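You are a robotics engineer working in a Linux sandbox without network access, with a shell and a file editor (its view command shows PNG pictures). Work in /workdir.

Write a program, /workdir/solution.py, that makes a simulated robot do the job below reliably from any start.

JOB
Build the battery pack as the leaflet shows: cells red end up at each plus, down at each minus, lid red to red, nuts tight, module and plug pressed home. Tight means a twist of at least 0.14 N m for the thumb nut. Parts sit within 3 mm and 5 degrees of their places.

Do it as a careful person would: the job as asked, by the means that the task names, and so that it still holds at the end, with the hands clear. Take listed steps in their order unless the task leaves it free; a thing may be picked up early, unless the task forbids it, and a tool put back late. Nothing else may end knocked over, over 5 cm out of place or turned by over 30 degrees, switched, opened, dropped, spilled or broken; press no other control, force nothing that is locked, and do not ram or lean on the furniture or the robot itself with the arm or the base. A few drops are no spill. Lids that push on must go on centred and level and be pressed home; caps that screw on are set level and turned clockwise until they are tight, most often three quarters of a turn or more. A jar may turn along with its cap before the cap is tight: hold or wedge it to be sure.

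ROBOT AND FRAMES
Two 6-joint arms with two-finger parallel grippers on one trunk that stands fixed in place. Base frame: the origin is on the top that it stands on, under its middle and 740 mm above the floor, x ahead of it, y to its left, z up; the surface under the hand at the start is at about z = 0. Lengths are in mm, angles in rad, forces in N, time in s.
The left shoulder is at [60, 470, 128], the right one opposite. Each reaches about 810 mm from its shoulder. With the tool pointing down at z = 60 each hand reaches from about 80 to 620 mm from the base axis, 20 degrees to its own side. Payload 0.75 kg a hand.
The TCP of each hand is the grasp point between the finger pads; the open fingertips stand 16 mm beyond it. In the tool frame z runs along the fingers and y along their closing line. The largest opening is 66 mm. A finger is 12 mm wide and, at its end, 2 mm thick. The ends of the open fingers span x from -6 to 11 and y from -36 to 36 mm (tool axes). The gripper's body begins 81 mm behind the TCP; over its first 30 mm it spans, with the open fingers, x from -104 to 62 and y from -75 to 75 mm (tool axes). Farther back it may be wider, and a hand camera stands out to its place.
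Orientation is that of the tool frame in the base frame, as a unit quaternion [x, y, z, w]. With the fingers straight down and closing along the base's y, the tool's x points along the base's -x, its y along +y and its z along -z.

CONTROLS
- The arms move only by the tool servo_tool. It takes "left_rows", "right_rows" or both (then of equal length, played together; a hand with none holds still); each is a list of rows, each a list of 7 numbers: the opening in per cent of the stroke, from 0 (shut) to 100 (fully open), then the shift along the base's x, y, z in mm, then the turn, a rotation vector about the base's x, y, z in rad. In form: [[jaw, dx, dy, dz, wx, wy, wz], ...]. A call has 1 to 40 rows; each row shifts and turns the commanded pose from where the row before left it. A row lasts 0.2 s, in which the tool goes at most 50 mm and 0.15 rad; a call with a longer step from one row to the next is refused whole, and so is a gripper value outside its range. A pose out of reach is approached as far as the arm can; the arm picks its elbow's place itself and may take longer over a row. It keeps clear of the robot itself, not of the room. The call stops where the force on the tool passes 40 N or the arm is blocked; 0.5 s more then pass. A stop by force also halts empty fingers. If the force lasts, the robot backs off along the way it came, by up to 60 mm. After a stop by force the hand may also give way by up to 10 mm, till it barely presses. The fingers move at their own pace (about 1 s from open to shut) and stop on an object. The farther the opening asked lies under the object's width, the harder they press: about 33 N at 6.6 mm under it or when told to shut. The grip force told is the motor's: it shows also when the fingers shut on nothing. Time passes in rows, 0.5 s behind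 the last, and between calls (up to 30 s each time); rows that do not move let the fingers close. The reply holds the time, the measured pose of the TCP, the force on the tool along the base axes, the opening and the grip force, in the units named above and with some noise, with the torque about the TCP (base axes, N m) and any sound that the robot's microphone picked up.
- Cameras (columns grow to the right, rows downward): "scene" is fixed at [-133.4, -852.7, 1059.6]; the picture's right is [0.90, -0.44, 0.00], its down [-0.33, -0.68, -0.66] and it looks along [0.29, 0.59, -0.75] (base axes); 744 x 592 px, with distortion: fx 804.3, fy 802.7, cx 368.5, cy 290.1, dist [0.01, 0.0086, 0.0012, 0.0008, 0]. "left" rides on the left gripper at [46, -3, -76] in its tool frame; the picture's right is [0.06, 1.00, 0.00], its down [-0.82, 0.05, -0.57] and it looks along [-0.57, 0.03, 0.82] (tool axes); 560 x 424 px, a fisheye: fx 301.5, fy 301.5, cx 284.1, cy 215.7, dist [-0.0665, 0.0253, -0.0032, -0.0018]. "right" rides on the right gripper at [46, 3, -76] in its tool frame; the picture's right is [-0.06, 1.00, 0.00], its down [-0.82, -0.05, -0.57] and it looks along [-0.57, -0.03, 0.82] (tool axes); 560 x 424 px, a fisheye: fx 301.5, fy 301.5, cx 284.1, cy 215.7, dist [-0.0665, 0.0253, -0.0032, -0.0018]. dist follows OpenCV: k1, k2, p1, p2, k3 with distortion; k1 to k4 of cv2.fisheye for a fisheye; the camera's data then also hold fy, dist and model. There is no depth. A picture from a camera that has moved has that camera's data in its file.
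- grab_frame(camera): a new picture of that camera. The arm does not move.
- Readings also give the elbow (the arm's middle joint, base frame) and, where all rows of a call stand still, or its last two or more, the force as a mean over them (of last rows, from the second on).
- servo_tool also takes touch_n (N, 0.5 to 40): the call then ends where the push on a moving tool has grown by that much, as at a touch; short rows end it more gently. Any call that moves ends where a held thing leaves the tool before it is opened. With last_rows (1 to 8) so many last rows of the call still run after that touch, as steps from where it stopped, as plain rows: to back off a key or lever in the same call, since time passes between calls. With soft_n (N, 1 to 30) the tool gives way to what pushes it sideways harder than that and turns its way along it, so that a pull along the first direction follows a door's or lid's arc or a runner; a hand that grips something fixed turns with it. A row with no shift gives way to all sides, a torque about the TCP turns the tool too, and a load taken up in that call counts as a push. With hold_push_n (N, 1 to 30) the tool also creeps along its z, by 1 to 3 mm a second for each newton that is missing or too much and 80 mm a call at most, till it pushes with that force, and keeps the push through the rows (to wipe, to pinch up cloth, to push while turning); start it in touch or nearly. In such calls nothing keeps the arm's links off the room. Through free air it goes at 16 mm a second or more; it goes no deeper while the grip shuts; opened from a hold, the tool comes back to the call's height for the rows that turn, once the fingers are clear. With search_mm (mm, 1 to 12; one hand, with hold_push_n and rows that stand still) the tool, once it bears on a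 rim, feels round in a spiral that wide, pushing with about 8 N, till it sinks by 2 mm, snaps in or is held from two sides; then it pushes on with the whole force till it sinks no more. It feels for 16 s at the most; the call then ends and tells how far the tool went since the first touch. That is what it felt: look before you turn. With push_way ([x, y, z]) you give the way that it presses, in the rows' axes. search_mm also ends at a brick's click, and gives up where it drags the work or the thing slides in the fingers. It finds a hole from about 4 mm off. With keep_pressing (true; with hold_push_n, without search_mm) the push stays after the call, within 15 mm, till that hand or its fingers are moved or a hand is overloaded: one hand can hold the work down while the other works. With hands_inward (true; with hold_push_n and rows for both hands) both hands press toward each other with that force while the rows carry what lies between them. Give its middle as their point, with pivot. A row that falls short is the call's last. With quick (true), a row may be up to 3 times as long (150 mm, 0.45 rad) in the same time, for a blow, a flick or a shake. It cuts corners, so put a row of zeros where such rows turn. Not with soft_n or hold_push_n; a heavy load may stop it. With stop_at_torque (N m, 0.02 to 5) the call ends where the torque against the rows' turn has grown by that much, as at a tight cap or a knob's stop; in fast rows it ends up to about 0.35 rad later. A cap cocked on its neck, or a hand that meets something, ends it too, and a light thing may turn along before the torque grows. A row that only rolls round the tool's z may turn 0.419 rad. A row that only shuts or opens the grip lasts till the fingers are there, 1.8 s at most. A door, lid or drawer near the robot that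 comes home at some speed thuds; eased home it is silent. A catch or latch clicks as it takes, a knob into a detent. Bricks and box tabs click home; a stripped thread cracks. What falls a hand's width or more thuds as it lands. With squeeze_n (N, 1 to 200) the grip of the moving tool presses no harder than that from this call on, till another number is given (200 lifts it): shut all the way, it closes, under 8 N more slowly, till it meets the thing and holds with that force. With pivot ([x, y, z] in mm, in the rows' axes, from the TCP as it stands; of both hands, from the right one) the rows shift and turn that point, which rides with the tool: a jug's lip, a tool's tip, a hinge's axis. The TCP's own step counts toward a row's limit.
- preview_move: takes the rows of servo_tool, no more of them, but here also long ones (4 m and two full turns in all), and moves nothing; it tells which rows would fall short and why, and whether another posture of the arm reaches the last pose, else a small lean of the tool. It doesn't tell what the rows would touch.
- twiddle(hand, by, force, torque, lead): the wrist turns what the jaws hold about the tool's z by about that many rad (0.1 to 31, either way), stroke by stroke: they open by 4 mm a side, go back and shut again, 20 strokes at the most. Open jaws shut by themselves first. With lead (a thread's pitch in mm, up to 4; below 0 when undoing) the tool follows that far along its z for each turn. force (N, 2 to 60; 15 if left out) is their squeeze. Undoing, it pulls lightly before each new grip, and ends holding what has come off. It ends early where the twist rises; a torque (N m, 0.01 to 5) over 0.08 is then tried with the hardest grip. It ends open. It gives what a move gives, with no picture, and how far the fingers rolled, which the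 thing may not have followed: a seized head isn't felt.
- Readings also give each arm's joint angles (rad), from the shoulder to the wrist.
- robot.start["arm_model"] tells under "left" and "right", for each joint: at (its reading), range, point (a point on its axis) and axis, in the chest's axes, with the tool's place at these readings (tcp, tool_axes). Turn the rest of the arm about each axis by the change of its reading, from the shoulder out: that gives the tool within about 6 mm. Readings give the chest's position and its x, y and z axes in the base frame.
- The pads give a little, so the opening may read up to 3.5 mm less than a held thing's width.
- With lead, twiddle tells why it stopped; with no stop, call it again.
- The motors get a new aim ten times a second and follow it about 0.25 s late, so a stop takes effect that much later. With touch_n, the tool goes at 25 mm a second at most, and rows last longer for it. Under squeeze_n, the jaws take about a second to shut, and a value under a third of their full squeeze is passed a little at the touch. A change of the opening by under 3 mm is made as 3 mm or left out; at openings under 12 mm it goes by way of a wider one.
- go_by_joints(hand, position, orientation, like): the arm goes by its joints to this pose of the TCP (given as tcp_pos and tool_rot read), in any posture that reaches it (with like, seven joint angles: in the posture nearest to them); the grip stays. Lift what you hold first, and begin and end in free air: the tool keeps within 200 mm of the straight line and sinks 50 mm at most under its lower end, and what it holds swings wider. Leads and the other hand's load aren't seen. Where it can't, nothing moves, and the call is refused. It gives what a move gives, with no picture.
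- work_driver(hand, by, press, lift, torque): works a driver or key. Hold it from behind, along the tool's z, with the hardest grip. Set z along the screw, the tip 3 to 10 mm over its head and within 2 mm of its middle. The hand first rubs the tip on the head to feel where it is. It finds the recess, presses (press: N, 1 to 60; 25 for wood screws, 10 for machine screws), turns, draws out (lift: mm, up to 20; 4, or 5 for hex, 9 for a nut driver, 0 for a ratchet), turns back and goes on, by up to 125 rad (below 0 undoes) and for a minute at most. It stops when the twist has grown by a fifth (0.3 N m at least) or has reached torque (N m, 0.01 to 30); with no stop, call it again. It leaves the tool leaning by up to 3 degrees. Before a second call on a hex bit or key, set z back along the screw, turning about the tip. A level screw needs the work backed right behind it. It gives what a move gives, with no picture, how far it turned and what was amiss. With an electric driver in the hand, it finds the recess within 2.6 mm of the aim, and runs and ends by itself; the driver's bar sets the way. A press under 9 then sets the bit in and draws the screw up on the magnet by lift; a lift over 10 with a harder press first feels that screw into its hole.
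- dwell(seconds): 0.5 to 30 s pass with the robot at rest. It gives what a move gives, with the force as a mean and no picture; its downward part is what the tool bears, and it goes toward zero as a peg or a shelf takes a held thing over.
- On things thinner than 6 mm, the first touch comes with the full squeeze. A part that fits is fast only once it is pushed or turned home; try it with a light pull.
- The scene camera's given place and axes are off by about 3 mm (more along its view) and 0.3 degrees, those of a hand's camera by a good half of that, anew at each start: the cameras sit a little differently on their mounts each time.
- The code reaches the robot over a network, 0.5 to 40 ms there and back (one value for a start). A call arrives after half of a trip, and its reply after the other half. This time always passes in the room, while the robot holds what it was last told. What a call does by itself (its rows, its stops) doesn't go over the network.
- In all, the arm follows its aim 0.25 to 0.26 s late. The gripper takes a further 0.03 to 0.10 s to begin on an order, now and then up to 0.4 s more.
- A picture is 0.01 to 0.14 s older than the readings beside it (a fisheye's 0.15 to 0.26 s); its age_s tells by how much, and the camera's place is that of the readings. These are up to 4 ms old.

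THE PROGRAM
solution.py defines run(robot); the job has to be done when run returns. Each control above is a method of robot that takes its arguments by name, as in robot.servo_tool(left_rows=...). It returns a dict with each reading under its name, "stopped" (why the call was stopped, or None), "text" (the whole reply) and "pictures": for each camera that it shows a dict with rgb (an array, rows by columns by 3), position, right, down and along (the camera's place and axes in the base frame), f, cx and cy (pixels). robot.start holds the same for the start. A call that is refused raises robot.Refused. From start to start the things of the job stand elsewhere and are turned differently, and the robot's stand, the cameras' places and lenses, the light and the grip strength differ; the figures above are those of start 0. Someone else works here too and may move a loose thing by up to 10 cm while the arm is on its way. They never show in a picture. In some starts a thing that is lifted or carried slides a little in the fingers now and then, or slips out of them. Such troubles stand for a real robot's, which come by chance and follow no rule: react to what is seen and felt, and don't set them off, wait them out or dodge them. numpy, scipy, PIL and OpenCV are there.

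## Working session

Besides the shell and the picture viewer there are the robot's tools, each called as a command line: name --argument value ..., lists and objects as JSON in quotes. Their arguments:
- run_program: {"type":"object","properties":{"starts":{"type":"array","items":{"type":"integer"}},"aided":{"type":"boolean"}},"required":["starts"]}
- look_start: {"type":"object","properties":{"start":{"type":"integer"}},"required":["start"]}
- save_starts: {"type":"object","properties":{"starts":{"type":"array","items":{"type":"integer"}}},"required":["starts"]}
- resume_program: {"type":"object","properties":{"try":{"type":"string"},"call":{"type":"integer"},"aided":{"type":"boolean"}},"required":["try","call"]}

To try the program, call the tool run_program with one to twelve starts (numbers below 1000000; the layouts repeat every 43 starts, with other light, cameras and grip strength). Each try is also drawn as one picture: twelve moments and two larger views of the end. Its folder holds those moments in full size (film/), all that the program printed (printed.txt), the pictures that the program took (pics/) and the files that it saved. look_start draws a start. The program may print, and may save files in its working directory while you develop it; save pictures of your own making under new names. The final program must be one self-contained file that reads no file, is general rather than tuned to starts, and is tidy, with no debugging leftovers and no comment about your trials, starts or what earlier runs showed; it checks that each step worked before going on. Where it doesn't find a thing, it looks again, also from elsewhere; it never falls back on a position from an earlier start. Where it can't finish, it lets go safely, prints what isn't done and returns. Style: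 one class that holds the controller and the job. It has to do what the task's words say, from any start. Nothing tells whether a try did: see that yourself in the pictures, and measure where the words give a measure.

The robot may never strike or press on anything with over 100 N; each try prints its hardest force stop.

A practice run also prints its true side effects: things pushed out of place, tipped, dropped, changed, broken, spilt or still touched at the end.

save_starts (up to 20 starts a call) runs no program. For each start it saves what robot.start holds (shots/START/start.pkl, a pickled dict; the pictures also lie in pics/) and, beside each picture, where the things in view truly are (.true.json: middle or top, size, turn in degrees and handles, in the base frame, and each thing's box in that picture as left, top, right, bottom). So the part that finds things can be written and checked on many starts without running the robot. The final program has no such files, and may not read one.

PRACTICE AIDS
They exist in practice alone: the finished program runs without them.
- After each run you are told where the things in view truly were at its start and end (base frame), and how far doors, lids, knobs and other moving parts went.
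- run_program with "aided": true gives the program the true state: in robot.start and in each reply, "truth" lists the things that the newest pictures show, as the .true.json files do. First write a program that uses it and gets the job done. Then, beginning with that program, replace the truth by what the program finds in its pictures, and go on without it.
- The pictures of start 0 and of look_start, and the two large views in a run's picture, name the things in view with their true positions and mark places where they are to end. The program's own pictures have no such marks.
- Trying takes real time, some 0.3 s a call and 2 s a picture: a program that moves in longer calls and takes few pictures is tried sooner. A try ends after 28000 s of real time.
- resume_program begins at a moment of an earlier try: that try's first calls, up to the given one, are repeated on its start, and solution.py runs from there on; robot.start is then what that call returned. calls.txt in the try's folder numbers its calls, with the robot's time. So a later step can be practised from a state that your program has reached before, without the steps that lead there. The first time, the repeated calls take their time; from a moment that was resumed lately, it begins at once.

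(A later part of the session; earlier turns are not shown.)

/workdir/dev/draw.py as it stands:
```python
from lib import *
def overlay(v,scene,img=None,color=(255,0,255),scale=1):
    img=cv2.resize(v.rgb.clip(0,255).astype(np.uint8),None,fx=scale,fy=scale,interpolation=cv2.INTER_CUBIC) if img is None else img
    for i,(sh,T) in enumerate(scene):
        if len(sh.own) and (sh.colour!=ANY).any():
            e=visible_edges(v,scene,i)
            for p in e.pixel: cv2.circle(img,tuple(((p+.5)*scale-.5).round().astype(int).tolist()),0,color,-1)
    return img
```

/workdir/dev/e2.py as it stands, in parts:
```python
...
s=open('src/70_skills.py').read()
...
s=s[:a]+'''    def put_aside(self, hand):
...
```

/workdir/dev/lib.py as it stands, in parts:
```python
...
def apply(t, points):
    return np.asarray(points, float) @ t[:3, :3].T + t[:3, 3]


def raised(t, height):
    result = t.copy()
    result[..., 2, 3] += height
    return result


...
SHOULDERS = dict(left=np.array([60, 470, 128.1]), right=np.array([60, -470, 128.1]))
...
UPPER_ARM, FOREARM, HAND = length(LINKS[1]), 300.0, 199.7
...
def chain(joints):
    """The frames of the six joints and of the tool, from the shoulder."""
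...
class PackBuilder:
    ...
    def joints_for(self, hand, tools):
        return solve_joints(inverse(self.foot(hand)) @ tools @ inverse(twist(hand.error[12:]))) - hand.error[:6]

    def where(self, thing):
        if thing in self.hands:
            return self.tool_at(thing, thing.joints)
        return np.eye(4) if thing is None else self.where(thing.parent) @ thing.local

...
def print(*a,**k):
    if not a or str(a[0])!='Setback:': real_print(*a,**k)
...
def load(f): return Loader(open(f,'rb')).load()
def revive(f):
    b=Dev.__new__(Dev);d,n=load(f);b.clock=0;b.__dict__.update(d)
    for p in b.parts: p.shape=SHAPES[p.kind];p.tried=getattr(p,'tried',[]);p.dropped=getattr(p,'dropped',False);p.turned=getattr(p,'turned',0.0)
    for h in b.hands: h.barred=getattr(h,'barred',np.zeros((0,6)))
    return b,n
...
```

```bash
cd /workdir/dev; cat src/60_plan.py
```

```text
    # ------------------------------------------------------------ keeping clear

    def arm_balls(self, hand, joints):
        """Balls that fill an arm's two long links, in the base frame."""
        frames = [self.foot(hand) @ frame for frame in chain(joints + hand.error[:6])]
        centres = np.concatenate([np.linspace(frames[a][:3, 3], frames[b][:3, 3], 7)[1:] for a, b in ((1, 2), (2, 4))])
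        return np.c_[centres, np.repeat([55, 42], 6)][3:]

    def clearance(self, hand, centres, radii, ignore=()):
        """For each set of balls, its least gap to the parts, the fixtures and the other arm (not to the table)."""
        least = np.full(len(centres), 60.0)
        ghosts = [thing for part in self.parts if part not in ignore for thing in part.ghost]
        for shape, where in self.scene(ignore) + ghosts:
            local = apply(inverse(where), centres)
            near = length(local - local.clip(shape.low, shape.high)) - radii < least[:, None]
            gap = np.full(near.shape, np.inf)
            gap[near] = gaps(shape, local[near])
            least = np.minimum(least, (gap - radii).min(1))
        if hand:
            other = self.hands[hand is self.hands[0]]
            for ball in [*self.arm_balls(other, other.joints), np.r_[apply(self.where(other), (0, 0, -90)), 125]]:
                least = np.minimum(least, (length(centres - ball[:3]) - radii).min(1) - ball[3])
        return least

    @staticmethod
    def barred(hand, postures):
        """Which of these postures lie near one at which the robot has held the arm back."""
        return (length(postures[:, None] - hand.barred) < 0.3).any(1)

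    def carried_balls(self, hand):
        balls = hand_balls(hand.opening)
        if hand.held:
            load = part_balls(hand.held.shape)
            balls = np.r_[balls, np.c_[apply(hand.held.local, load[:, :3]), load[:, 3]]]
        return balls

    def room(self, hand, tools):
        """The gap that hand and load have at each of these poses; none at all if the pose is out of reach."""
        joints, balls = self.joints_for(hand, tools), self.carried_balls(hand)
        gap = self.clearance(None, np.array([apply(tool, balls[:, :3]) for tool in tools]), balls[:, 3], [hand.held])
        return np.where(((joints > JOINT_LOW) & (joints < JOINT_HIGH)).all(1), gap, -np.inf)

    def passable(self, hand, path, gain=0.1):
        """Whether the arm keeps its distance along a path: from what it has at the ends, it must gain so much a mm."""
        points = np.array([hand.joints, *path])
        if ((points[1:-1] < JOINT_LOW) | (points[1:-1] > JOINT_HIGH)).any():
            return False
        points = np.concatenate([np.linspace(a, b, 3 + int(length(b - a) / 0.05)) for a, b in zip(points, points[1:])])
        balls, tools = self.carried_balls(hand), np.array([self.tool_at(hand, joints) for joints in points])
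        links = np.array([self.arm_balls(hand, joints) for joints in points])
        centres = np.concatenate([[apply(tool, balls[:, :3]) for tool in tools], links[..., :3]], 1)
        radii = np.r_[balls[:, 3], links[0, :, 3]]
        gap = np.minimum(self.clearance(hand, centres, radii, [hand.held]), (centres[..., 2] - radii).min(1))
        done = np.r_[0, np.cumsum(length(np.diff(centres[:, :len(balls)], axis=0)).max(1))]
        needed = np.minimum(np.minimum(gap[0] + gain * done, gap[-1] + gain * (done[-1] - done)) - 2, 22)
        return (gap >= needed).all()

    def lifted(self, hand, joints, height, draw_in=0.0):
        """The posture with the same turn of the tool in which hand and load are at least so high, within reach."""
        tool, balls = self.tool_at(hand, joints), self.carried_balls(hand)
        tool = raised(tool, max(0.0, height - (apply(tool, balls[:, :3])[:, 2] - balls[:, 3]).min()))
        wrist = apply(tool, -HAND * Z) - hand.shoulder
        out = length(wrist[:2])
        tool[:2, 3] -= wrist[:2] * (1 - min(max(out - draw_in, 230), np.sqrt(585 ** 2 - wrist[2] ** 2)) / out)
        return self.joints_for(hand, tool).clip(JOINT_LOW, JOINT_HIGH)

    def route(self, hand, goal):
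        """A clear path to a posture; a long one leads high over the table, where something may have been moved to."""
        start = hand.joints
        if length(self.tool_at(hand, goal)[:2, 3] - self.where(hand)[:2, 3]) < 60 and self.passable(hand, [goal]):
            return [goal]
        for gain in (0.1, 0.04):
            for height, draw_in in ((120, 0), (150, 0), (130, 60), (190, 30), (190, 120)):
                path = [self.lifted(hand, start, height, draw_in), self.lifted(hand, goal, height, draw_in), goal]
                if self.passable(hand, path, gain):
                    return path
        for _ in range(60):
            ends = [self.lifted(hand, joints, *self.random.uniform((90, 0), (220, 150))) for joints in (start, goal)]
            middle = (ends[0] + ends[1]) / 2 + self.random.normal(0, [0.4, 0.3, 0.3, 0.3, 0.3, 0.8])
            path = [ends[0], self.lifted(hand, middle.clip(JOINT_LOW, JOINT_HIGH), 130), ends[1], goal]
            if self.passable(hand, path, 0.03):
                return path
        raise NoWay(f"no clear way for the {hand.name} arm")

    def park(self, hand):
        if length(hand.joints - PARKED) > 0.1:
            self.drive(hand, self.route(hand, PARKED))

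    def travel(self, hand, tool):
        self.park(self.hands[hand is self.hands[0]])
        self.drive(hand, self.route(hand, self.joints_for(hand, tool)))

    # ------------------------------------------------------------ choosing grasps

    def grasp_costs(self, part, places, grasps):
        """For each hand, grasp and place of a part, how awkward it is to hold it there, and the best of its equals."""
        equals, high = EQUALS[part.kind], JOINT_HIGH - FIRST_TURN * (part.kind == "nut") * LAST_JOINT
        tools = np.array(places)[None, :, None] @ equals @ np.array([grasp.tool for grasp in grasps])[:, None, None]
        level = (abs(tools[..., 2, 1]) < 0.13) & (tools[..., 2, 2] < -0.45)
        costs = np.full((2, *level.shape), np.inf)
        for hand, cost in zip(self.hands, costs):
            if not level.any():
                break
            joints = np.stack([self.joints_for(hand, raised(tools[level], height)) for height in (0, 35)])
            room = np.minimum(joints - JOINT_LOW, high - joints).min(0)
            strain = (0.3 * (1 - room / 0.25).clip(0) ** 2).sum(1) + 0.02 * abs(joints[0, :, 5])
            strain += 3 * self.barred(hand, joints[0])
            cost[level] = np.where(room.min(1) > 0, strain + 0.3 * (1 + tools[level][:, 2, 2]), np.inf)
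            for grasp, some, tool in zip(grasps, cost, tools):
                within, balls = np.isfinite(some), hand_balls(grasp.opening)
                body = balls[:, 2] < -90
                balls[body, 3] += 6
                centres = balls[:, :3] @ tool[within][:, :3, :3].transpose(0, 2, 1) + tool[within][:, None, :3, 3]
                gap, above = np.zeros(len(centres)), (centres[..., 2] - balls[:, 3]).min(1) > 0.5
                gap[above] = self.clearance(None, centres[above], balls[:, 3], [part])
                foot = (gaps(ARM_FOOT, centres[:, body] - hand.shoulder * (X + Y)) - balls[body, 3]).min(1)
                cramped = 14 * (1 - foot / 39).clip(0) ** 2
                some[within] += np.where(gap > 0.5, grasp.cost + cramped + 1 / gap.clip(0.5), np.inf)
        return costs.min(-1), costs.argmin(-1)

    def resting_seats(self, part):
        """Free places on the table where a part can wait for another grasp or the other hand."""
        count = 1 if part.kind == "nut" and not part.dropped else 12
        places = np.array([pose((x, y, 0)) @ spin(Z, 2 * np.pi * (i + self.random.random()) / count) @ rest
                           for x in range(100, 420, 25) for y in range(-300, 301, 25) for i in range(count)
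                           for rest in rests_of(part)])
        balls = part_balls(part.shape)
        centres = balls[:, :3] @ places[:, :3, :3].transpose(0, 2, 1) + places[:, None, :3, 3]
        gap = self.clearance(None, centres, balls[:, 3], [part])
        order = np.argsort(-np.minimum(gap, 30) + abs(places[:, 1, 3]) / 25 + 10 * self.random.random(len(gap)))
        return [make_seat(None, places[i], 0, 30) for i in order[:200] if gap[i] > 12]

    def plan(self, part, goal, relays=True):
        """The first leg of the easiest way to a seat: hand, grasp, the part's equals at both ends, where it ends."""
        grasps, equals, seats, held = GRASPS[part.kind], EQUALS[part.kind], [goal], part.parent in self.hands
        if held:
            grasps = [*grasps, Record(**{**vars(part.parent.leg.grasp), "tool": inverse(part.local)})]
        for relayed in (False, True)[:1 + relays]:
            seats += self.resting_seats(part) if relayed else []
            places = [self.where(part), *[self.where(seat.parent) @ seat.local for seat in seats]]
            costs, best = self.grasp_costs(part, places, grasps)
            costs[..., 1] += [grasp.unsteady for grasp in grasps]
            costs[..., 0] += [[max(0, part.tried.count((hand, grasp)) - 1) for grasp in grasps] for hand in self.hands]
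            if held:
                costs[..., 0] = np.inf
                costs[self.hands.index(part.parent), -1, 0] = 0
            remaining = np.r_[0, np.full(len(seats) - 1, np.inf)]
            for _ in range(3):
                onward = (costs[..., 1:] + remaining).min(-1, keepdims=True)
                remaining[1:] = (costs[..., 2:] + onward).min((0, 1)) + 1.5
            total = costs[..., :1] + costs[..., 1:] + remaining
            if total.min() < 2.5:
                break
        hand, grasp, seat = np.unravel_index(total.argmin(), total.shape)
        first, last = equals[best[hand, grasp, [0, seat + 1]]]
        return Record(part=part, hand=self.hands[hand], grasp=grasps[grasp], first=first, last=last, seat=seats[seat],
                      cost=total.min())
```

```bash
cd /workdir/dev; export OMP_NUM_THREADS=1; python - <<'E'
from lib import *
d='../runs/056_start165/'
b,n=revive(d+'post_474.pkl');h=b.hands[1];leg=h.leg
for f in ('ck_449.pkl','post_460.pkl','post_463.pkl','post_474.pkl'):
    c,n=revive(d+f);g=c.hands[1]
    T=c.where(c.cradle)@leg.seat.local@leg.last@leg.grasp.tool
    print(f,T[:3,3],[c.joints_for(g,raised(T,z)) for z in (0,35)],g.error[:6],g.error[6:9],g.error[12:15])
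print(h.joints,b.where(h)[:3,3],apply(b.where(h),-HAND*Z), chain(h.joints)[-1][:3,3]+h.shoulder)
E
python - <<'E'
from lib import *
import glob
out=[]
for d in sorted(glob.glob('../runs/05[0-6]_*/calls.pkl')):
    L=load(d);m=min((c[3][h+'_joint angles'][3],c[0],h[0]) for c in L for h in SHOULDERS if h+'_joint angles' in c[3] and c[0]>6)
    out.append((m[0],d[8:20],m[1],m[2]))
print(sorted(out)[:30],len(out))
E
sed -n '/def joints_for/,/def motion/p' src/50_state.py; grep -n "raised(self.where(hand)" src/*
```

```text
ck_449.pkl [148.74  75.97 112.27] [array([ 1.41,  0.8 ,  0.71, -0.04,  1.68, -2.67]), array([ 1.41,  0.84,  0.52, -0.04,  1.83, -2.67])] [-0.01 -0.01 -0.    0.04 -0.05  0.04] [-3.37 -2.76  0.11] [ 0.5  -0.37  0.71]
post_460.pkl [148.62  75.99 112.27] [array([ 1.41,  0.81,  0.71, -0.04,  1.68, -2.67]), array([ 1.41,  0.85,  0.52, -0.04,  1.83, -2.67])] [-0.01 -0.   -0.01  0.04 -0.05  0.05] [-3.33 -2.85  0.02] [-0.48 -0.04  0.32]
post_463.pkl [148.39  75.5  112.27] [array([ 1.41,  0.81,  0.7 , -0.04,  1.69, -2.67]), array([ 1.41,  0.86,  0.5 , -0.04,  1.85, -2.67])] [-0.01 -0.   -0.    0.04 -0.05  0.05] [-3.38 -2.8   0.09] [ 0.25 -0.07 -0.22]
post_474.pkl [148.41  75.1  112.27] [array([ 1.41,  0.81,  0.7 , -0.04,  1.7 , -2.67]), array([ 1.41,  0.86,  0.5 , -0.04,  1.85, -2.67])] [-0.01 -0.   -0.    0.04 -0.05  0.05] [-3.41 -2.88  0.17] [ 0.18 -0.11  0.19]
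[ 1.4   0.91  0.52 -0.    1.84 -2.69] [146.94  75.54 112.08] [155.75  86.08 311.31] [150.92  67.92 110.22]
[(0.307, '052_start116', 28, 'l'), (0.34, '052_start106', 304, 'r'), (0.353, '050_start106', 52, 'l'), (0.358, '050_start101', 191, 'r'), (0.367, '056_start159', 188, 'l'), (0.414, '055_start149', 182, 'r'), (0.421, '053_start115', 91, 'l'), (0.443, '056_start158', 85, 'l'), (0.447, '052_start115', 90, 'l'), (0.452, '056_start165', 489, 'r'), (0.487, '055_start144', 213, 'r'), (0.49, '050_start111', 712, 'l'), (0.518, '052_start108', 662, 'r'), (0.518, '055_start145', 215, 'l'), (0.525, '050_start103', 276, 'l'), (0.525, '050_start105', 294, 'r'), (0.527, '055_start142', 275, 'l'), (0.531, '053_start86/', 547, 'l'), (0.532, '050_start102', 267, 'l'), (0.536, '056_start154', 295, 'l'), (0.545, '055_start143', 13, 'r'), (0.548, '052_start120', 678, 'r'), (0.55, '055_start153', 20, 'l'), (0.56, '053_start57/', 13, 'r'), (0.564, '056_start155', 299, 'r'), (0.564, '056_start156', 107, 'r'), (0.565, '053_start113', 133, 'r'), (0.567, '052_start113', 132, 'r'), (0.569, '052_start118', 264, 'r'), (0.571, '052_start112', 380, 'r')] 56
    def joints_for(self, hand, tools):
        return solve_joints(inverse(self.foot(hand)) @ tools @ inverse(twist(hand.error[12:]))) - hand.error[:6]

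    def where(self, thing):
        if thing in self.hands:
            return self.tool_at(thing, thing.joints)
        return np.eye(4) if thing is None else self.where(thing.parent) @ thing.local

    def motion(self, thing):
src/70_skills.py:64:        self.glide(hand, raised(self.where(hand), lift))
src/70_skills.py:144:            self.glide(hand, raised(self.where(hand), 9), free=False)
src/70_skills.py:186:        self.glide(hand, raised(self.where(hand), 40))
src/70_skills.py:258:        self.glide(hand, raised(self.where(hand), 35))
src/70_skills.py:329:                self.glide(hand, raised(self.where(hand), 40), free=False)
src/70_skills.py:346:        self.glide(hand, raised(self.where(hand), 50))
```

```bash
cd /workdir/dev; export OMP_NUM_THREADS=1; python - <<'E'
import pickle,glob
f=sorted(glob.glob('../shots/*/start.pkl'))[0];s=pickle.load(open(f,'rb'))
m=s['arm_model']['left'];print([(j['range']) for j in (m['joints'] if 'joints' in m else m.values()) if isinstance(j,dict)])
E
grep -n "def raised" -A6 src/10*; grep -n "joints_for(" src/* | cut -c1-170
for x in "055_start143 100 157" "056_start165 50 105" "056_start164 195 269"; do set -- $x; echo == $1; awk -v a=$2 -v b=$3 '$1>=a && $1<=b' ../runs/$1/log.txt | grep -E "lower|choose|SETBACK|nudge|set_jaw" | cut -c1-75 | tail -42; done
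```

```text
[]
47:def raised(t, height):
48-    result = t.copy()
49-    result[..., 2, 3] += height
50-    return result
51-
52-
53-def twist(v):
src/50_state.py:108:    def joints_for(self, hand, tools):
src/55_motion.py:79:        path = self.joints_for(hand, np.array([start @ twist(way * share) for share in shares]))
src/60_plan.py:40:        joints, balls = self.joints_for(hand, tools), self.carried_balls(hand)
src/60_plan.py:66:        return self.joints_for(hand, tool).clip(JOINT_LOW, JOINT_HIGH)
src/60_plan.py:92:        self.drive(hand, self.route(hand, self.joints_for(hand, tool)))
src/60_plan.py:105:            joints = np.stack([self.joints_for(hand, raised(tools[level], height)) for height in (0, 35)])
src/65_find.py:105:            costs = (length(self.joints_for(hand, tools) - hand.joints) / 3 + 8 * (1 + tools[:, 2, 2])
src/70_skills.py:149:        turned = self.joints_for(hand, nut @ spin(Z, -FIRST_TURN) @ inverse(leg.part.local))
src/70_skills.py:193:        return np.r_[self.joints_for(hand, raised(self.where(nut) @ TURNING_GRASP.tool, height))[:5], roll]
== 055_start143
101   nudge [-0.5 -0.7 10.5] F [ 3. -3. 16.] w 16.8
102   nudge [-0.5 -0.8 10.4] F [ 3. -0. 18.] w 16.8
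102   lower False [ 1.6 17.9]
106   nudge [ 2.6  1.5 -4.1] F [-0.  0.  2.] w 16.8
107   nudge [ 2.5  1.6 -1.6] F [-2.  6. -0.] w 16.8
108   nudge [ 2.5  1.4 -0.3] F [ 3.  1. -0.] w 16.8
109   nudge [ 2.5  1.3 -0.3] F [-2.  6. -0.] w 16.8
110   nudge [ 2.5  1.4 -0.3] F [0. 7. 1.] w 16.8
111   nudge [ 2.4  1.3 -1.3] F [4. 2. 2.] w 16.8
112   nudge [ 2.5  1.5 -2.7] F [7. 1. 1.] w 16.8
113   nudge [ 2.2  1.4 -2.7] F [ 5.  1. -1.] w 16.8
114   nudge [1.2 1.2 1.5] F [8. 1. 2.] w 16.8
115   nudge [1.7 0.8 5.7] F [6. 6. 8.] w 16.8
116   nudge [1.2 0.7 5.7] F [9. 3. 9.] w 16.8
116   lower False [0.9 4. ]
120   nudge [ 0.5 -0.8  1.6] F [ 2. -5. -0.] w 16.8
121   nudge [ 0.6 -0.8  1.5] F [ 4. -6.  2.] w 16.8
122   nudge [ 0.5 -0.8  1.5] F [ 3. -4. -1.] w 16.8
123   nudge [ 0.8 -0.6 10.2] F [ 4. -2.  9.] w 16.8
124   nudge [ 0.7 -0.9 10.2] F [ 4. -2. 10.] w 16.8
124   lower False [ 1.7 17.5]
128   nudge [ 0.5 -1.   0.7] F [ 2. -3.  1.] w 16.8
129   nudge [-0.4 -0.5 -0.1] F [ 2. -4. -0.] w 16.8
130   nudge [ 0.4 -0.2  3.4] F [ 0. -1.  2.] w 16.8
131   nudge [ 0.4 -0.2  2.9] F [ 0. -1.  2.] w 16.8
132   nudge [0.2 0.8 5.2] F [1. 1. 6.] w 16.8
133   nudge [0.1 0.8 5.2] F [-2.  7.  6.] w 16.8
133   lower False [1.  3.3]
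137   nudge [ 0.3 -0.3  1.2] F [ 4. -5.  0.] w 16.8
138   nudge [ 0.3 -0.5  9.6] F [ 3. -2. 10.] w 16.8
139   nudge [ 0.2 -0.5  9.5] F [ 3.  1. 10.] w 16.8
139   lower False [ 0.9 16.7]
143   nudge [-0.5 -1.  -0. ] F [-0. -0.  1.] w 16.8
144   nudge [-0.1 -0.6 -0.1] F [-2.  0.  1.] w 16.8
145   nudge [ 0.1 -0.6  8.8] F [ 3. -2. 12.] w 16.8
146   nudge [-0.  -0.8  8.8] F [ 4. -2. 12.] w 16.8
146   lower False [ 2.8 16. ]
150   nudge [ 0.3 -0.4  1.4] F [-0.  0.  0.] w 16.8
151   nudge [ 0.3 -0.9  9.7] F [ 3. -0. 15.] w 16.8
152   nudge [ 0.2 -1.2  9.6] F [ 4. -1. 14.] w 16.8
152   lower False [ 3.6 16.8]
157 SETBACK the cell doesn't go into its place
== 056_start165
52   nudge [ 4.2 -2.5  9.2] F [ 0.  2. 18.] w 16.8
53   nudge [ 1.1 -0.7  2.7] F [ 2.  1. 21.] w 16.8
54   nudge [-3.   2.9 -3.6] F [-1.  6. 22.] w 16.8
55   nudge [-1.6  1.5 -2.3] F [-2.  8. 22.] w 16.8
56   lower False [16.7 13. ]
60   nudge [ 3.2 -0.8 -4.9] F [ 2. -4. -2.] w 16.8
61   nudge [-0.5  0.8 -0.5] F [ 0. -0. -2.] w 16.8
62   nudge [-0.  -0.7  1.9] F [ 0.  0. -3.] w 16.8
63   nudge [-0.3  0.1 -0.2] F [ 1. -5. -2.] w 16.8
64   nudge [-0.2 -1.   2.1] F [-1. -1.  2.] w 16.8
65   nudge [-0.8 -2.2  9.9] F [-2.  3. 12.] w 16.8
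66   nudge [-0.7 -2.4  9.8] F [-3.  1. 10.] w 16.8
66   lower False [1.4 8.6]
70   nudge [0.3 0.8 0.5] F [-1.  4. -0.] w 16.8
71   nudge [ 0.5 -0.4  0.5] F [-0.  0.  1.] w 16.8
72   nudge [ 0.4 -0.8  1.5] F [-0.  1.  1.] w 16.8
73   nudge [ 1.5 -1.4  5.6] F [ 0.  2. 11.] w 16.8
74   nudge [ 1.5 -1.4  5.7] F [-0.  6. 10.] w 16.8
74   lower False [1.7 3.9]
78   nudge [-0.1 -1.1 -0.9] F [-1. -0.  2.] w 16.8
79   nudge [ 0.8  1.6 -1. ] F [-2.  4.  0.] w 16.8
80   nudge [ 1.   1.3 -0.5] F [-1.  3. -0.] w 16.8
81   nudge [ 0.2 -0.2  0.8] F [-0.  4. -0.] w 16.8
82   nudge [ 1.5 -1.5  3.6] F [2. 3. 7.] w 16.8
83   nudge [ 1.6 -0.7  1.1] F [2. 0. 1.] w 16.8
84   nudge [ 1. -2.  9.] F [-0.  3. 16.] w 16.8
85   nudge [ 1. -2.  9.] F [-0.  5. 16.] w 16.8
85   lower False [1.3 7.4]
89   nudge [-0.2 -0.5  1.1] F [-0.  1.  1.] w 16.8
90   nudge [ 0.5 -2.5  4.4] F [-1.  0.  8.] w 16.8
91   nudge [ 0.9 -3.   4.5] F [-1.  2. 10.] w 16.8
91   lower False [ 5.2 11.5]
95   nudge [ 0.2 -1.5  1.2] F [ 1. -2. -1.] w 16.8
96   nudge [-0.6  1.4 -1.8] F [ 0. -4. -1.] w 16.8
97   nudge [-0.5  1.1 -0.9] F [-1.  2. -2.] w 16.8
98   nudge [-0.3  1.  -0.4] F [-1.  2. -2.] w 16.8
99   nudge [ 0.7 -2.5  3.6] F [-0. -0.  1.] w 16.8
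100   nudge [ 0.9 -2.5  3.1] F [0. 1. 7.] w 16.8
100   lower False [ 2.3 10.3]
105 SETBACK the cell doesn't go into its place
== 056_start164
195   nudge [ 0.3 -0.   0. ] F [-1. -2.  2.] w 29.0
198   choose li9 right -1.0 0.22 direct
206   nudge [-0.7 -0.2  0.2] F [-0.  0.  1.] w 42.0
207   set_jaw F [-1.  0.  5.] w 29.0
215   nudge [ 0.5 -0.4 -2. ] F [1. 3. 2.] w 29.0
216   nudge [ 0.  -0.4 -0.3] F [-1. -3. -2.] w 29.0
217   nudge [0.1 1.7 8.6] F [ 1. -0. 11.] w 29.0
218   nudge [0.1 1.7 8. ] F [ 0. -1. 14.] w 29.0
218   lower False [ 1.4 17.5]
222   nudge [-0.6 -1.3 -1. ] F [-1. -2. -1.] w 29.0
223   nudge [-0.1  0.3 -0.1] F [ 1.  3. -1.] w 29.0
224   nudge [0.3 1.1 8.5] F [0. 3. 8.] w 29.0
225   nudge [0.4 1.2 8.4] F [-1.  0. 14.] w 29.0
225   lower False [ 1.7 17.2]
229   nudge [ 0.2  0.1 -0.9] F [ 2.  4. -0.] w 29.0
230   nudge [0.2 0.3 8.8] F [1. 1. 9.] w 29.0
231   nudge [0.4 0.3 8.6] F [ 1. -3. 13.] w 29.0
231   lower False [ 1.1 17.7]
235   nudge [0.5 0.3 0.5] F [-2. -4. -0.] w 29.0
236   nudge [1.2 1.9 8.9] F [-0. -0. 12.] w 29.0
237   nudge [1.2 2.  8.8] F [ 2. -0. 14.] w 29.0
237   lower False [ 3.8 17.7]
241   nudge [-0.7 -0.2 -2. ] F [1. 4. 1.] w 29.0
242   nudge [-0.9 -1.2 -0.9] F [-1. -2. -3.] w 29.0
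243   nudge [-0.4  0.3 -0.9] F [-1. -3. -1.] w 29.0
244   nudge [0.2 0.3 2.9] F [-0.  1.  1.] w 29.0
245   nudge [-0.  -1.1  4.6] F [-1. -3.  4.] w 29.0
246   lower False [1.1 4. ]
250   nudge [-0.   0.9  8.8] F [-1. -1. 13.] w 29.0
251   nudge [-0.   1.   8.8] F [-0. -0. 12.] w 29.0
251   lower False [ 2.1 17.6]
255   nudge [0.6 0.7 1.3] F [ 2.  3. -1.] w 29.0
256   nudge [-0.3 -0.3 -1.5] F [2. 4. 0.] w 29.0
257   nudge [-0.3 -0.2  8.2] F [-0. -1. 10.] w 29.0
258   nudge [0.9 0.3 8.2] F [-0. -0. 12.] w 29.0
258   lower False [ 1.9 17. ]
262   nudge [0.4 0.2 0.1] F [-3. -4. -0.] w 29.0
263   nudge [1.3 2.4 8.8] F [ 1.  2. 12.] w 29.0
264   nudge [1.3 2.5 8.7] F [-1. -0. 14.] w 29.0
264   lower False [ 5.2 17.4]
269 SETBACK the lid doesn't go into its place
```

```bash
cd /workdir/dev; export OMP_NUM_THREADS=1; awk '$1>=14 && $1<=60' ../runs/056_start165/log.txt | grep -v spot | cut -c1-170 | tail -50; awk '$1>=198 && $1<=222' ../runs/056_start164/log.txt | cut -c1-170; cat pv.py
```

```text
34   nudge [-1.2  0.3  1.3] F [-0. -1.  9.] w 16.8
35   nudge [-1.1  0.3  1.4] F [-3.  6.  5.] w 16.8
36   nudge [-1.1  0.2  1.3] F [-5.  9.  8.] w 16.8
37   nudge [-1.   0.   1.3] F [-4.  8. 10.] w 16.8
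38   nudge [ 1.7 -2.2  8.4] F [-4.  8. 21.] w 16.8
39   nudge [ 2.1 -2.7  6.3] F [-1.  4. 21.] w 16.8
39   lower False [ 2.9 13.5]
41    fit l 0.5mm 0.09deg cr0:0.81 st1:0.92 ce3:0.10 ce7:0.62 sp8:0.93 nu11:0.17 0.8s
41   seen ce3 0.10 0.59 5119 hidden None
41    fit l 0.0mm 0.00deg cr0:0.82 st1:0.93 ce3:0.36 ce7:0.62 sp8:0.92 nu11:0.17 0.8s
41   seen ce3 0.36 0.73 5594
41    fit l 0.0mm 0.00deg cr0:0.84 st1:0.92 ce3:0.43 ce7:0.62 sp8:0.93 nu11:0.17 0.6s
41   seen ce3 0.43 0.73 5794
41   seen cr0 0.84 0.96 24008
43   nudge [-0.4  0.8 -0.7] F [-2.  1. -2.] w 16.8
44   nudge [-0.5  0.7 -0. ] F [-2.  2. -2.] w 16.8
45   nudge [-0.4  0.5  0.1] F [-2. -0. -1.] w 16.8
46   nudge [0.3 0.1 2.3] F [-3.  1.  8.] w 16.8
47   nudge [ 0.5 -0.5 10.7] F [-1.  5. 16.] w 16.8
48   nudge [ 0.8 -0.6 10.7] F [-4.  7. 12.] w 16.8
48   lower False [1.1 8.8]
50    fit l 0.4mm 0.12deg cr0:0.87 st1:0.83 ce2:0.12 ce3:0.33 ce7:0.64 sp8:0.93 nu10:0.74 nu11:0.25 0.5s
50   seen ce3 0.33 0.70 5713
50    fit l 0.0mm 0.00deg cr0:0.87 st1:0.84 ce2:0.25 ce3:0.46 ce7:0.64 sp8:0.93 nu10:0.74 nu11:0.24 0.6s
50   seen ce3 0.46 0.71 5641
50   seen cr0 0.87 0.92 22956
52    bias 18 [-0.01  0.03  0.02 -0.   -0.01  0.  ] [4.71 6.84 8.46 2.35 2.87 4.48]
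52   nudge [ 4.2 -2.5  9.2] F [ 0.  2. 18.] w 16.8
53    bias 21 [-0.01  0.04  0.02 -0.   -0.01 -0.  ] [4.98 6.84 8.46 2.35 2.87 4.48]
53   nudge [ 1.1 -0.7  2.7] F [ 2.  1. 21.] w 16.8
54   nudge [-3.   2.9 -3.6] F [-1.  6. 22.] w 16.8
55   nudge [-1.6  1.5 -2.3] F [-2.  8. 22.] w 16.8
56    fit l 0.3mm 0.01deg cr0:0.76 st1:0.82 ce7:0.62 sp8:0.90 nu10:0.85 nu11:0.29 0.5s
56   seen ce3 0.00 0.62 4679 hidden None
56    fit l 0.0mm 0.00deg cr0:0.77 st1:0.81 ce3:0.15 ce7:0.67 sp8:0.90 nu10:0.85 nu11:0.29 0.2s
56   seen ce3 0.15 0.63 4736 hidden None
56    fit l 0.0mm 0.01deg cr0:0.77 st1:0.81 ce3:0.19 ce7:0.57 sp8:0.90 nu10:0.85 nu11:0.29 0.3s
56   seen ce3 0.19 0.67 4551 hidden None
56    fit l 0.0mm 0.00deg cr0:0.77 st1:0.81 ce3:0.26 ce7:0.62 sp8:0.90 nu10:0.85 nu11:0.30 0.3s
56   seen ce3 0.26 0.68 7907
56   seen cr0 0.77 0.92 27799
56   lower False [16.7 13. ]
58    fit l 0.5mm 0.19deg cr0:0.32 st1:0.98 ce3:0.23 ce7:0.64 sp8:0.68 nu10:0.45 nu11:0.23 0.2s
58   seen ce3 0.23 0.49 7277 NOT None
58    fit l 0.7mm 0.12deg cr0:0.53 st1:0.96 ce3:0.20 ce7:0.59 sp8:0.54 nu10:0.69 nu11:0.20 0.4s
58   seen ce3 0.20 0.49 9376 NOT None
58    fit l 0.1mm 0.03deg cr0:0.54 st1:0.96 ce3:0.35 ce7:0.59 sp8:0.54 nu10:0.69 nu11:0.22 0.6s
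58   seen ce3 0.35 0.47 9989
58   seen cr0 0.54 0.83 26369
60   nudge [ 3.2 -0.8 -4.9] F [ 2. -4. -2.] w 16.8
198    fit r 0.2mm 0.13deg cr0:0.83 st1:0.95 ce2:0.94 ce3:0.94 ce4:0.58 ce5:0.63 ce6:0.93 ce7:0.73 sp8:0.86 nu11:0.93 0.4s
198   seen cr0 0.83 0.90 8371
198   seen sp8 0.86 0.96 10025
198   release sp8 [-0.32  0.01  0.93 -0.94  0.01  0.14]
198 == checkpoint put on the lid
198   choose li9 right -1.0 0.22 direct
202    fit r 1.3mm 0.26deg cr0:0.42 st1:0.97 ce2:0.78 ce3:0.07 ce7:0.55 sp8:0.86 li9:0.76 nu10:0.88 pl13:0.97 0.4s
202   seen li9 0.76 0.88 15033
204    fit r 0.2mm 0.11deg cr0:0.44 st1:0.92 ce2:0.88 ce7:0.76 li9:0.77 nu10:0.85 pl13:0.95 0.2s
204   seen li9 0.77 0.86 21546
206   nudge [-0.7 -0.2  0.2] F [-0.  0.  1.] w 42.0
207   set_jaw F [-1.  0.  5.] w 29.0
209    fit r 0.3mm 0.12deg cr0:0.46 st1:0.94 ce2:0.88 ce3:0.15 ce7:0.74 sp8:0.98 li9:0.77 pl13:0.88 0.2s
209   seen li9 0.77 0.82 29441
211    fit r 1.7mm 0.22deg cr0:0.48 st1:0.93 ce2:0.96 ce3:0.84 ce7:1.00 sp8:0.79 li9:0.74 nu11:0.73 0.3s
211   seen li9 0.74 0.81 29516
211   seen cr0 0.48 0.98 144 hidden None
213    fit r 0.2mm 0.05deg cr0:0.99 st1:0.90 li9:0.71 nu11:0.80 0.2s
213   seen li9 0.71 0.82 29575
213   seen cr0 0.99 0.91 920
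215   nudge [ 0.5 -0.4 -2. ] F [1. 3. 2.] w 29.0
216   nudge [ 0.  -0.4 -0.3] F [-1. -3. -2.] w 29.0
217   nudge [0.1 1.7 8.6] F [ 1. -0. 11.] w 29.0
218   nudge [0.1 1.7 8. ] F [ 0. -1. 14.] w 29.0
218   lower False [ 1.4 17.5]
220    fit r 0.6mm 0.10deg cr0:0.99 st1:0.90 li9:0.72 nu11:0.80 0.2s
220   seen li9 0.72 0.82 29506
220   seen cr0 0.99 0.90 1072
222   nudge [-0.6 -1.3 -1. ] F [-1. -2. -1.] w 29.0
# pv.py run call... : pictures of these calls with the model drawn in
from draw import *
import json,glob
def view_at(r,n,tag='post'):
    b,_=revive(f'{r}/{tag}_{n}.pkl');L=load(r+'/calls.pkl');gr=[(c[0],c[2]['camera']) for c in L if c[1]=='grab_frame'];cam=dict(gr)[n]
    fs=sorted(f for f in glob.glob(r+'/pics/*.png') if not os.path.basename(f).startswith('000'));f=fs[len(fs)-len(gr)+[g[0] for g in gr].index(n)]
    p=json.load(open(f[:-4]+'.json'));p['rgb']=cv2.imread(f)[...,::-1];h=b.scene_camera if cam=='scene' else b.hands[cam=='right']
    v=make_view(p) if cam=='scene' else make_view(p,h.mount,h.opening);v.hand=h;v.camera=b.where(h)@h.mount;return b,v
if __name__=='__main__':
    T=[]
    for a in sys.argv[1:]:
        if not a.isdigit(): r='../runs/'+a;continue
        b,v=view_at(r,int(a),'post' if os.path.exists(f'{r}/post_{a}.pkl') else 'pre');img=cv2.resize(overlay(v,b.scene()),(560,424));cv2.putText(img,r[8:]+' '+a,(3,14),0,.5,(255,255,0),1);T.append(img)
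    k=min(3,len(T)) if len(T)!=4 else 2;T+=[0*T[0]]*(-len(T)%k)
    cv2.imwrite('m1.png',np.vstack([np.hstack(T[i:i+k]) for i in range(0,len(T),k)])[...,::-1])
```

```bash
cd /workdir/dev; export OMP_NUM_THREADS=1; awk '$1>=14 && $1<=33' ../runs/056_start165/log.txt | grep -E "seen|choose|set_jaw" | cut -c1-100 | tail -14; python pv.py 056_start165 $(grep -E "seen ce3" ../runs/056_start165/log.txt | awk '$1<60{print $1}' | uniq | sed -n '2,7p') 056_start164 211 213 246
```

```text
17   choose ce3 left -0.98 0.25 direct
20   seen st1 0.97 0.98 14870
20   seen ce3 0.81 0.83 1718
22   seen st1 0.88 0.97 18190
22   seen ce3 0.62 0.75 2821
25   set_jaw F [-1. -1.  3.] w 16.8
27   seen ce3 0.44 0.54 4543
29   seen ce3 0.42 0.65 4535
29   seen cr0 0.92 0.94 12585
32   seen ce3 0.33 0.64 4526
32   seen ce3 0.23 0.64 4535 hidden None
32   seen ce3 0.19 0.64 4533 hidden None
32   seen ce3 0.54 0.62 5119
32   seen cr0 0.84 0.95 19742
```

View /workdir/dev/m1.png

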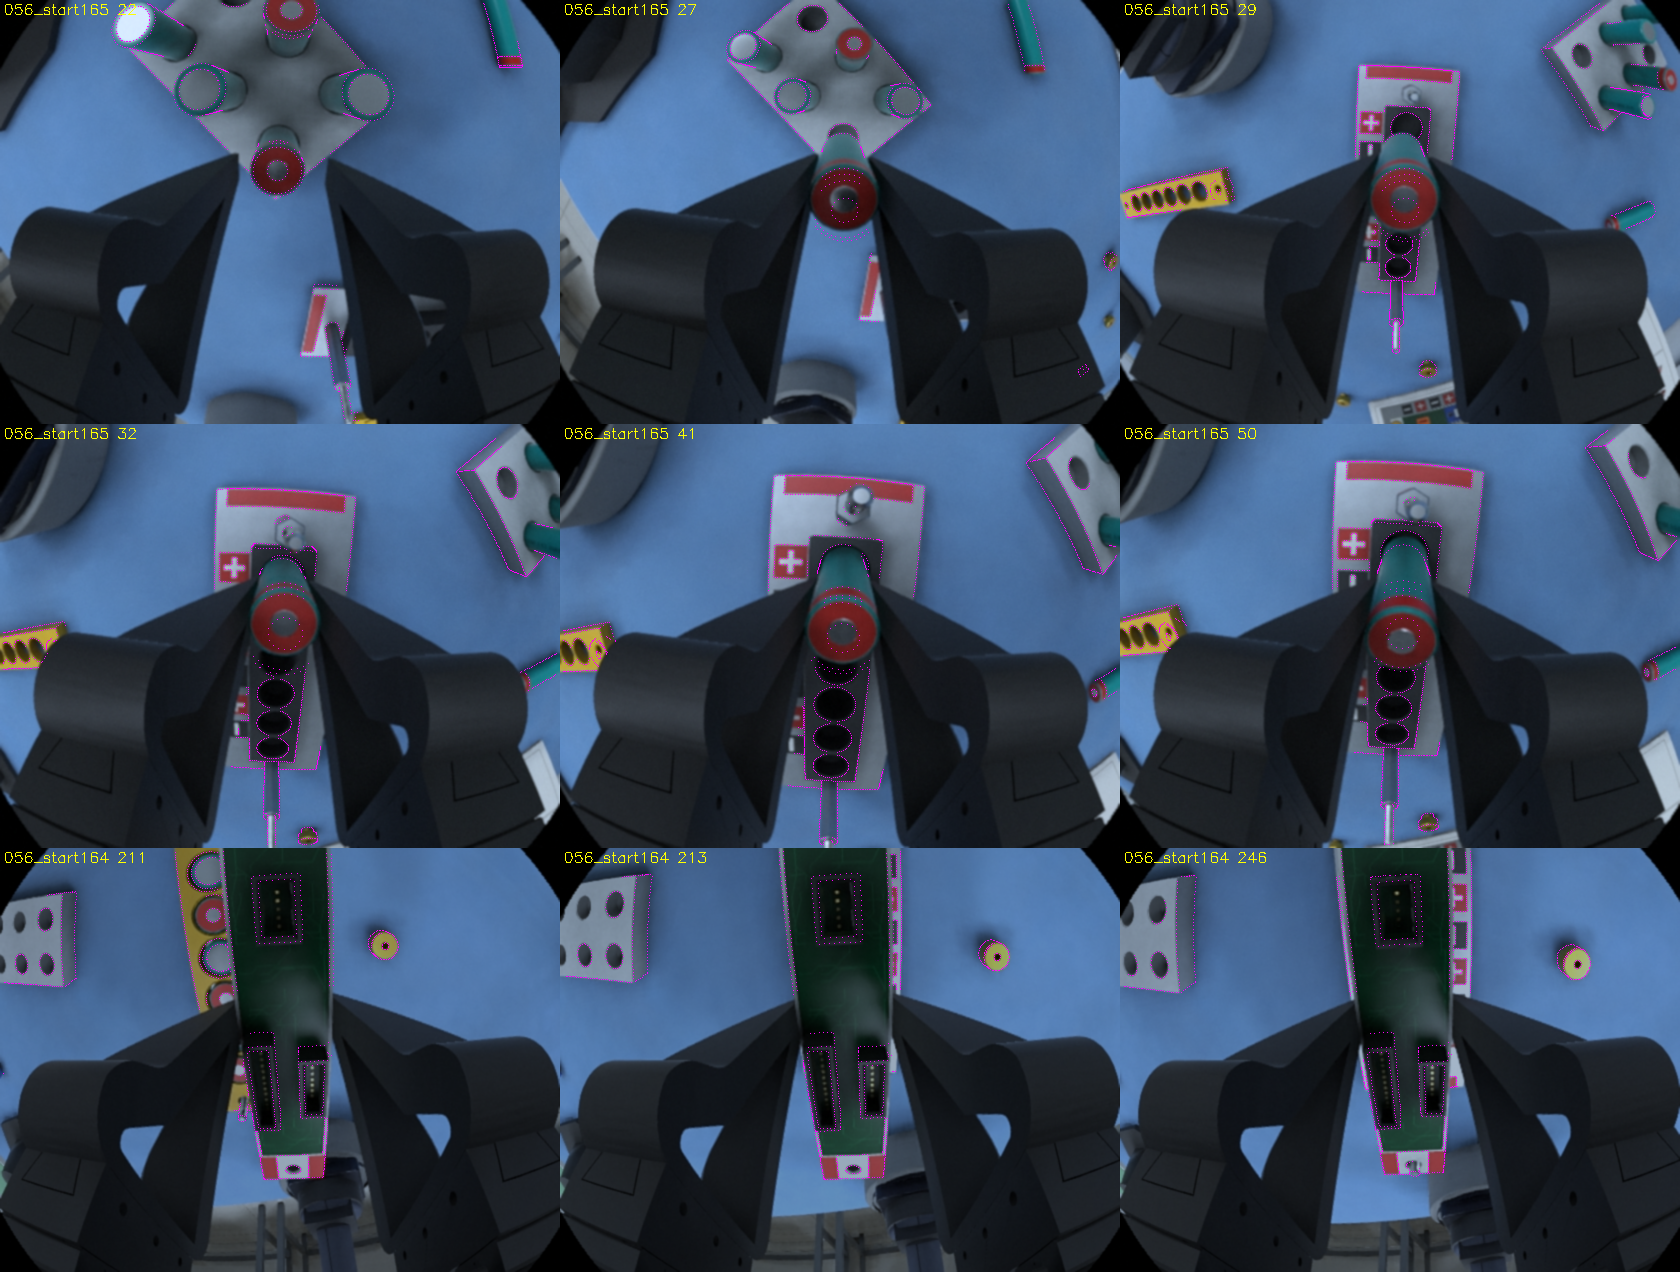

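```bash
cd /workdir/dev; export OMP_NUM_THREADS=1; cp -r src /tmp/src_056; python - <<'E'
import pickle,glob
f=sorted(glob.glob('../shots/*/start.pkl'))[0];s=pickle.load(open(f,'rb'))
print(str(s['arm_model']['left'])[:1100])
E
sed -n '/def refine/,/^$/p;/def seen/,/^$/p' src/50_state.py; sed -n '/def search/,/^$/p' src/50_state.py; sed -n '/def view_of/,/^$/p' src/65_find.py
```

```text
{'at': [1.11474, 0.68522, 0.0, 0.58259, 0.00192, 1.89735, 1.10636], 'range': [[-3.05433, 3.05433], [-1.81514, 1.22173], [0.0, 0.0], [0.03491, 3.10669], [-3.05433, 3.05433], [-1.8326, 2.19911], [-3.05433, 3.05433]], 'point': [[60.0, 470.0, -48.0], [60.0, 470.0, 0.0], [60.0, 470.0, 0.0], [163.9, 258.2, 194.6], [248.0, 86.8, 254.3], [290.0, 1.1, 284.1], [288.8, 3.2, 179.4]], 'axis': [[0.0, 0.0, -1.0], [0.8978, 0.4404, 0.0], [0.0, 0.0, 0.0], [0.8978, 0.4404, 0.0], [-0.4204, 0.8569, -0.2984], [0.898, 0.4399, -0.0018], [0.012, -0.0203, 0.9997]], 'slides': [False, False, False, False, False, False, False], 'tcp': [287.7, 5.1, 84.5], 'tool_axes': [[-0.9999, 0.008, 0.0113], [0.0083, 0.9998, 0.0202], [-0.0112, 0.0203, -0.9997]]}
    def refine(self, view):
        """Fits arm and parts to a picture, and notes for each part what share of its edges was found there."""
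        def change_by(step):
            change[:] += step
            self.correct(step)
            view.camera = self.where(view.hand) @ view.hand.mount

    def seen(self, view, part):
        """Whether a fitted picture shows a part where it is thought to be; None if too little of it is in sight."""
        fit, area = agreement(view, self.scene(), self.known().index(part))
        size = part.shape.radius * view.lens.f[0] / length(self.where(part)[:3, 3] - view.camera[:3, 3])
        if part.match is None or area < 200:
            return None
        if part.match > 0.25 and fit > 0.33:
            return True
        return False if area > 0.06 * size ** 2 and (fit < 0.5 or part.parent is None) else None
    def search(self, view, edges, root):
        """A wide search along the changes that move these edges most; gives the change and the spread that is left."""
        if not edges:
            return None, root
        for part, found in edges.items():
            place_edges(view, found, self.where(part))
        effect = np.concatenate([found.slope @ self.link(view.hand, part) for part, found in edges.items()]) @ root
        few = slice(None, None, 1 + len(effect) // 400)
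        ways, sizes, mixes = np.linalg.svd(effect[few], full_matrices=False)
        count = min(6, (sizes > 0.7 * np.sqrt(len(ways))).sum())
        if not count:
            return None, root
        joined = Record(**{name: np.concatenate([getattr(found, name) for found in edges.values()])[few]
                           for name in ("pixel", "normal", "colours")})
        basis = root @ mixes[:count].T
        mix = search_edges(view, joined, ways[:, :count] * sizes[:count], self.random)
        return basis @ mix, root - basis @ mixes[:count]

    def view_of(self, points, hands=None, leans=(0, 0.35, -0.35, 0.7), distances=(150, 200)):
        """A picture from a hand that is brought where it sees these points best."""
        tools = np.array([pose(points.mean(0)) @ spin(Z, yaw) @ spin(Y, np.pi + lean) @ pose(-distance * Z)
                          for yaw in np.arange(16) * np.pi / 8 for lean in leans for distance in distances])
        options = []
        for hand in hands or self.hands:
            shown = usable(hand.sight, project(hand.sight.lens, np.array([apply(inverse(tool @ hand.mount), points)
                                                                          for tool in tools])))
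            costs = (length(self.joints_for(hand, tools) - hand.joints) / 3 + 8 * (1 + tools[:, 2, 2])
                     - 6 * shown.mean(1) + 5 * bool(hand.held) + self.random.random(len(tools)) / 2)
            good = self.room(hand, tools) > 35
            options += [(cost, hand, tool) for cost, tool in zip(costs[good], tools[good])]
        for _, hand, tool in sorted(options, key=lambda option: option[0])[:6]:
            try:
                if not hand.held and hand.jaw < 100:
                    self.set_jaw(hand, STROKE)
                self.travel(hand, tool)
                return self.picture(hand)
            except NoWay:
                continue
        return None
```

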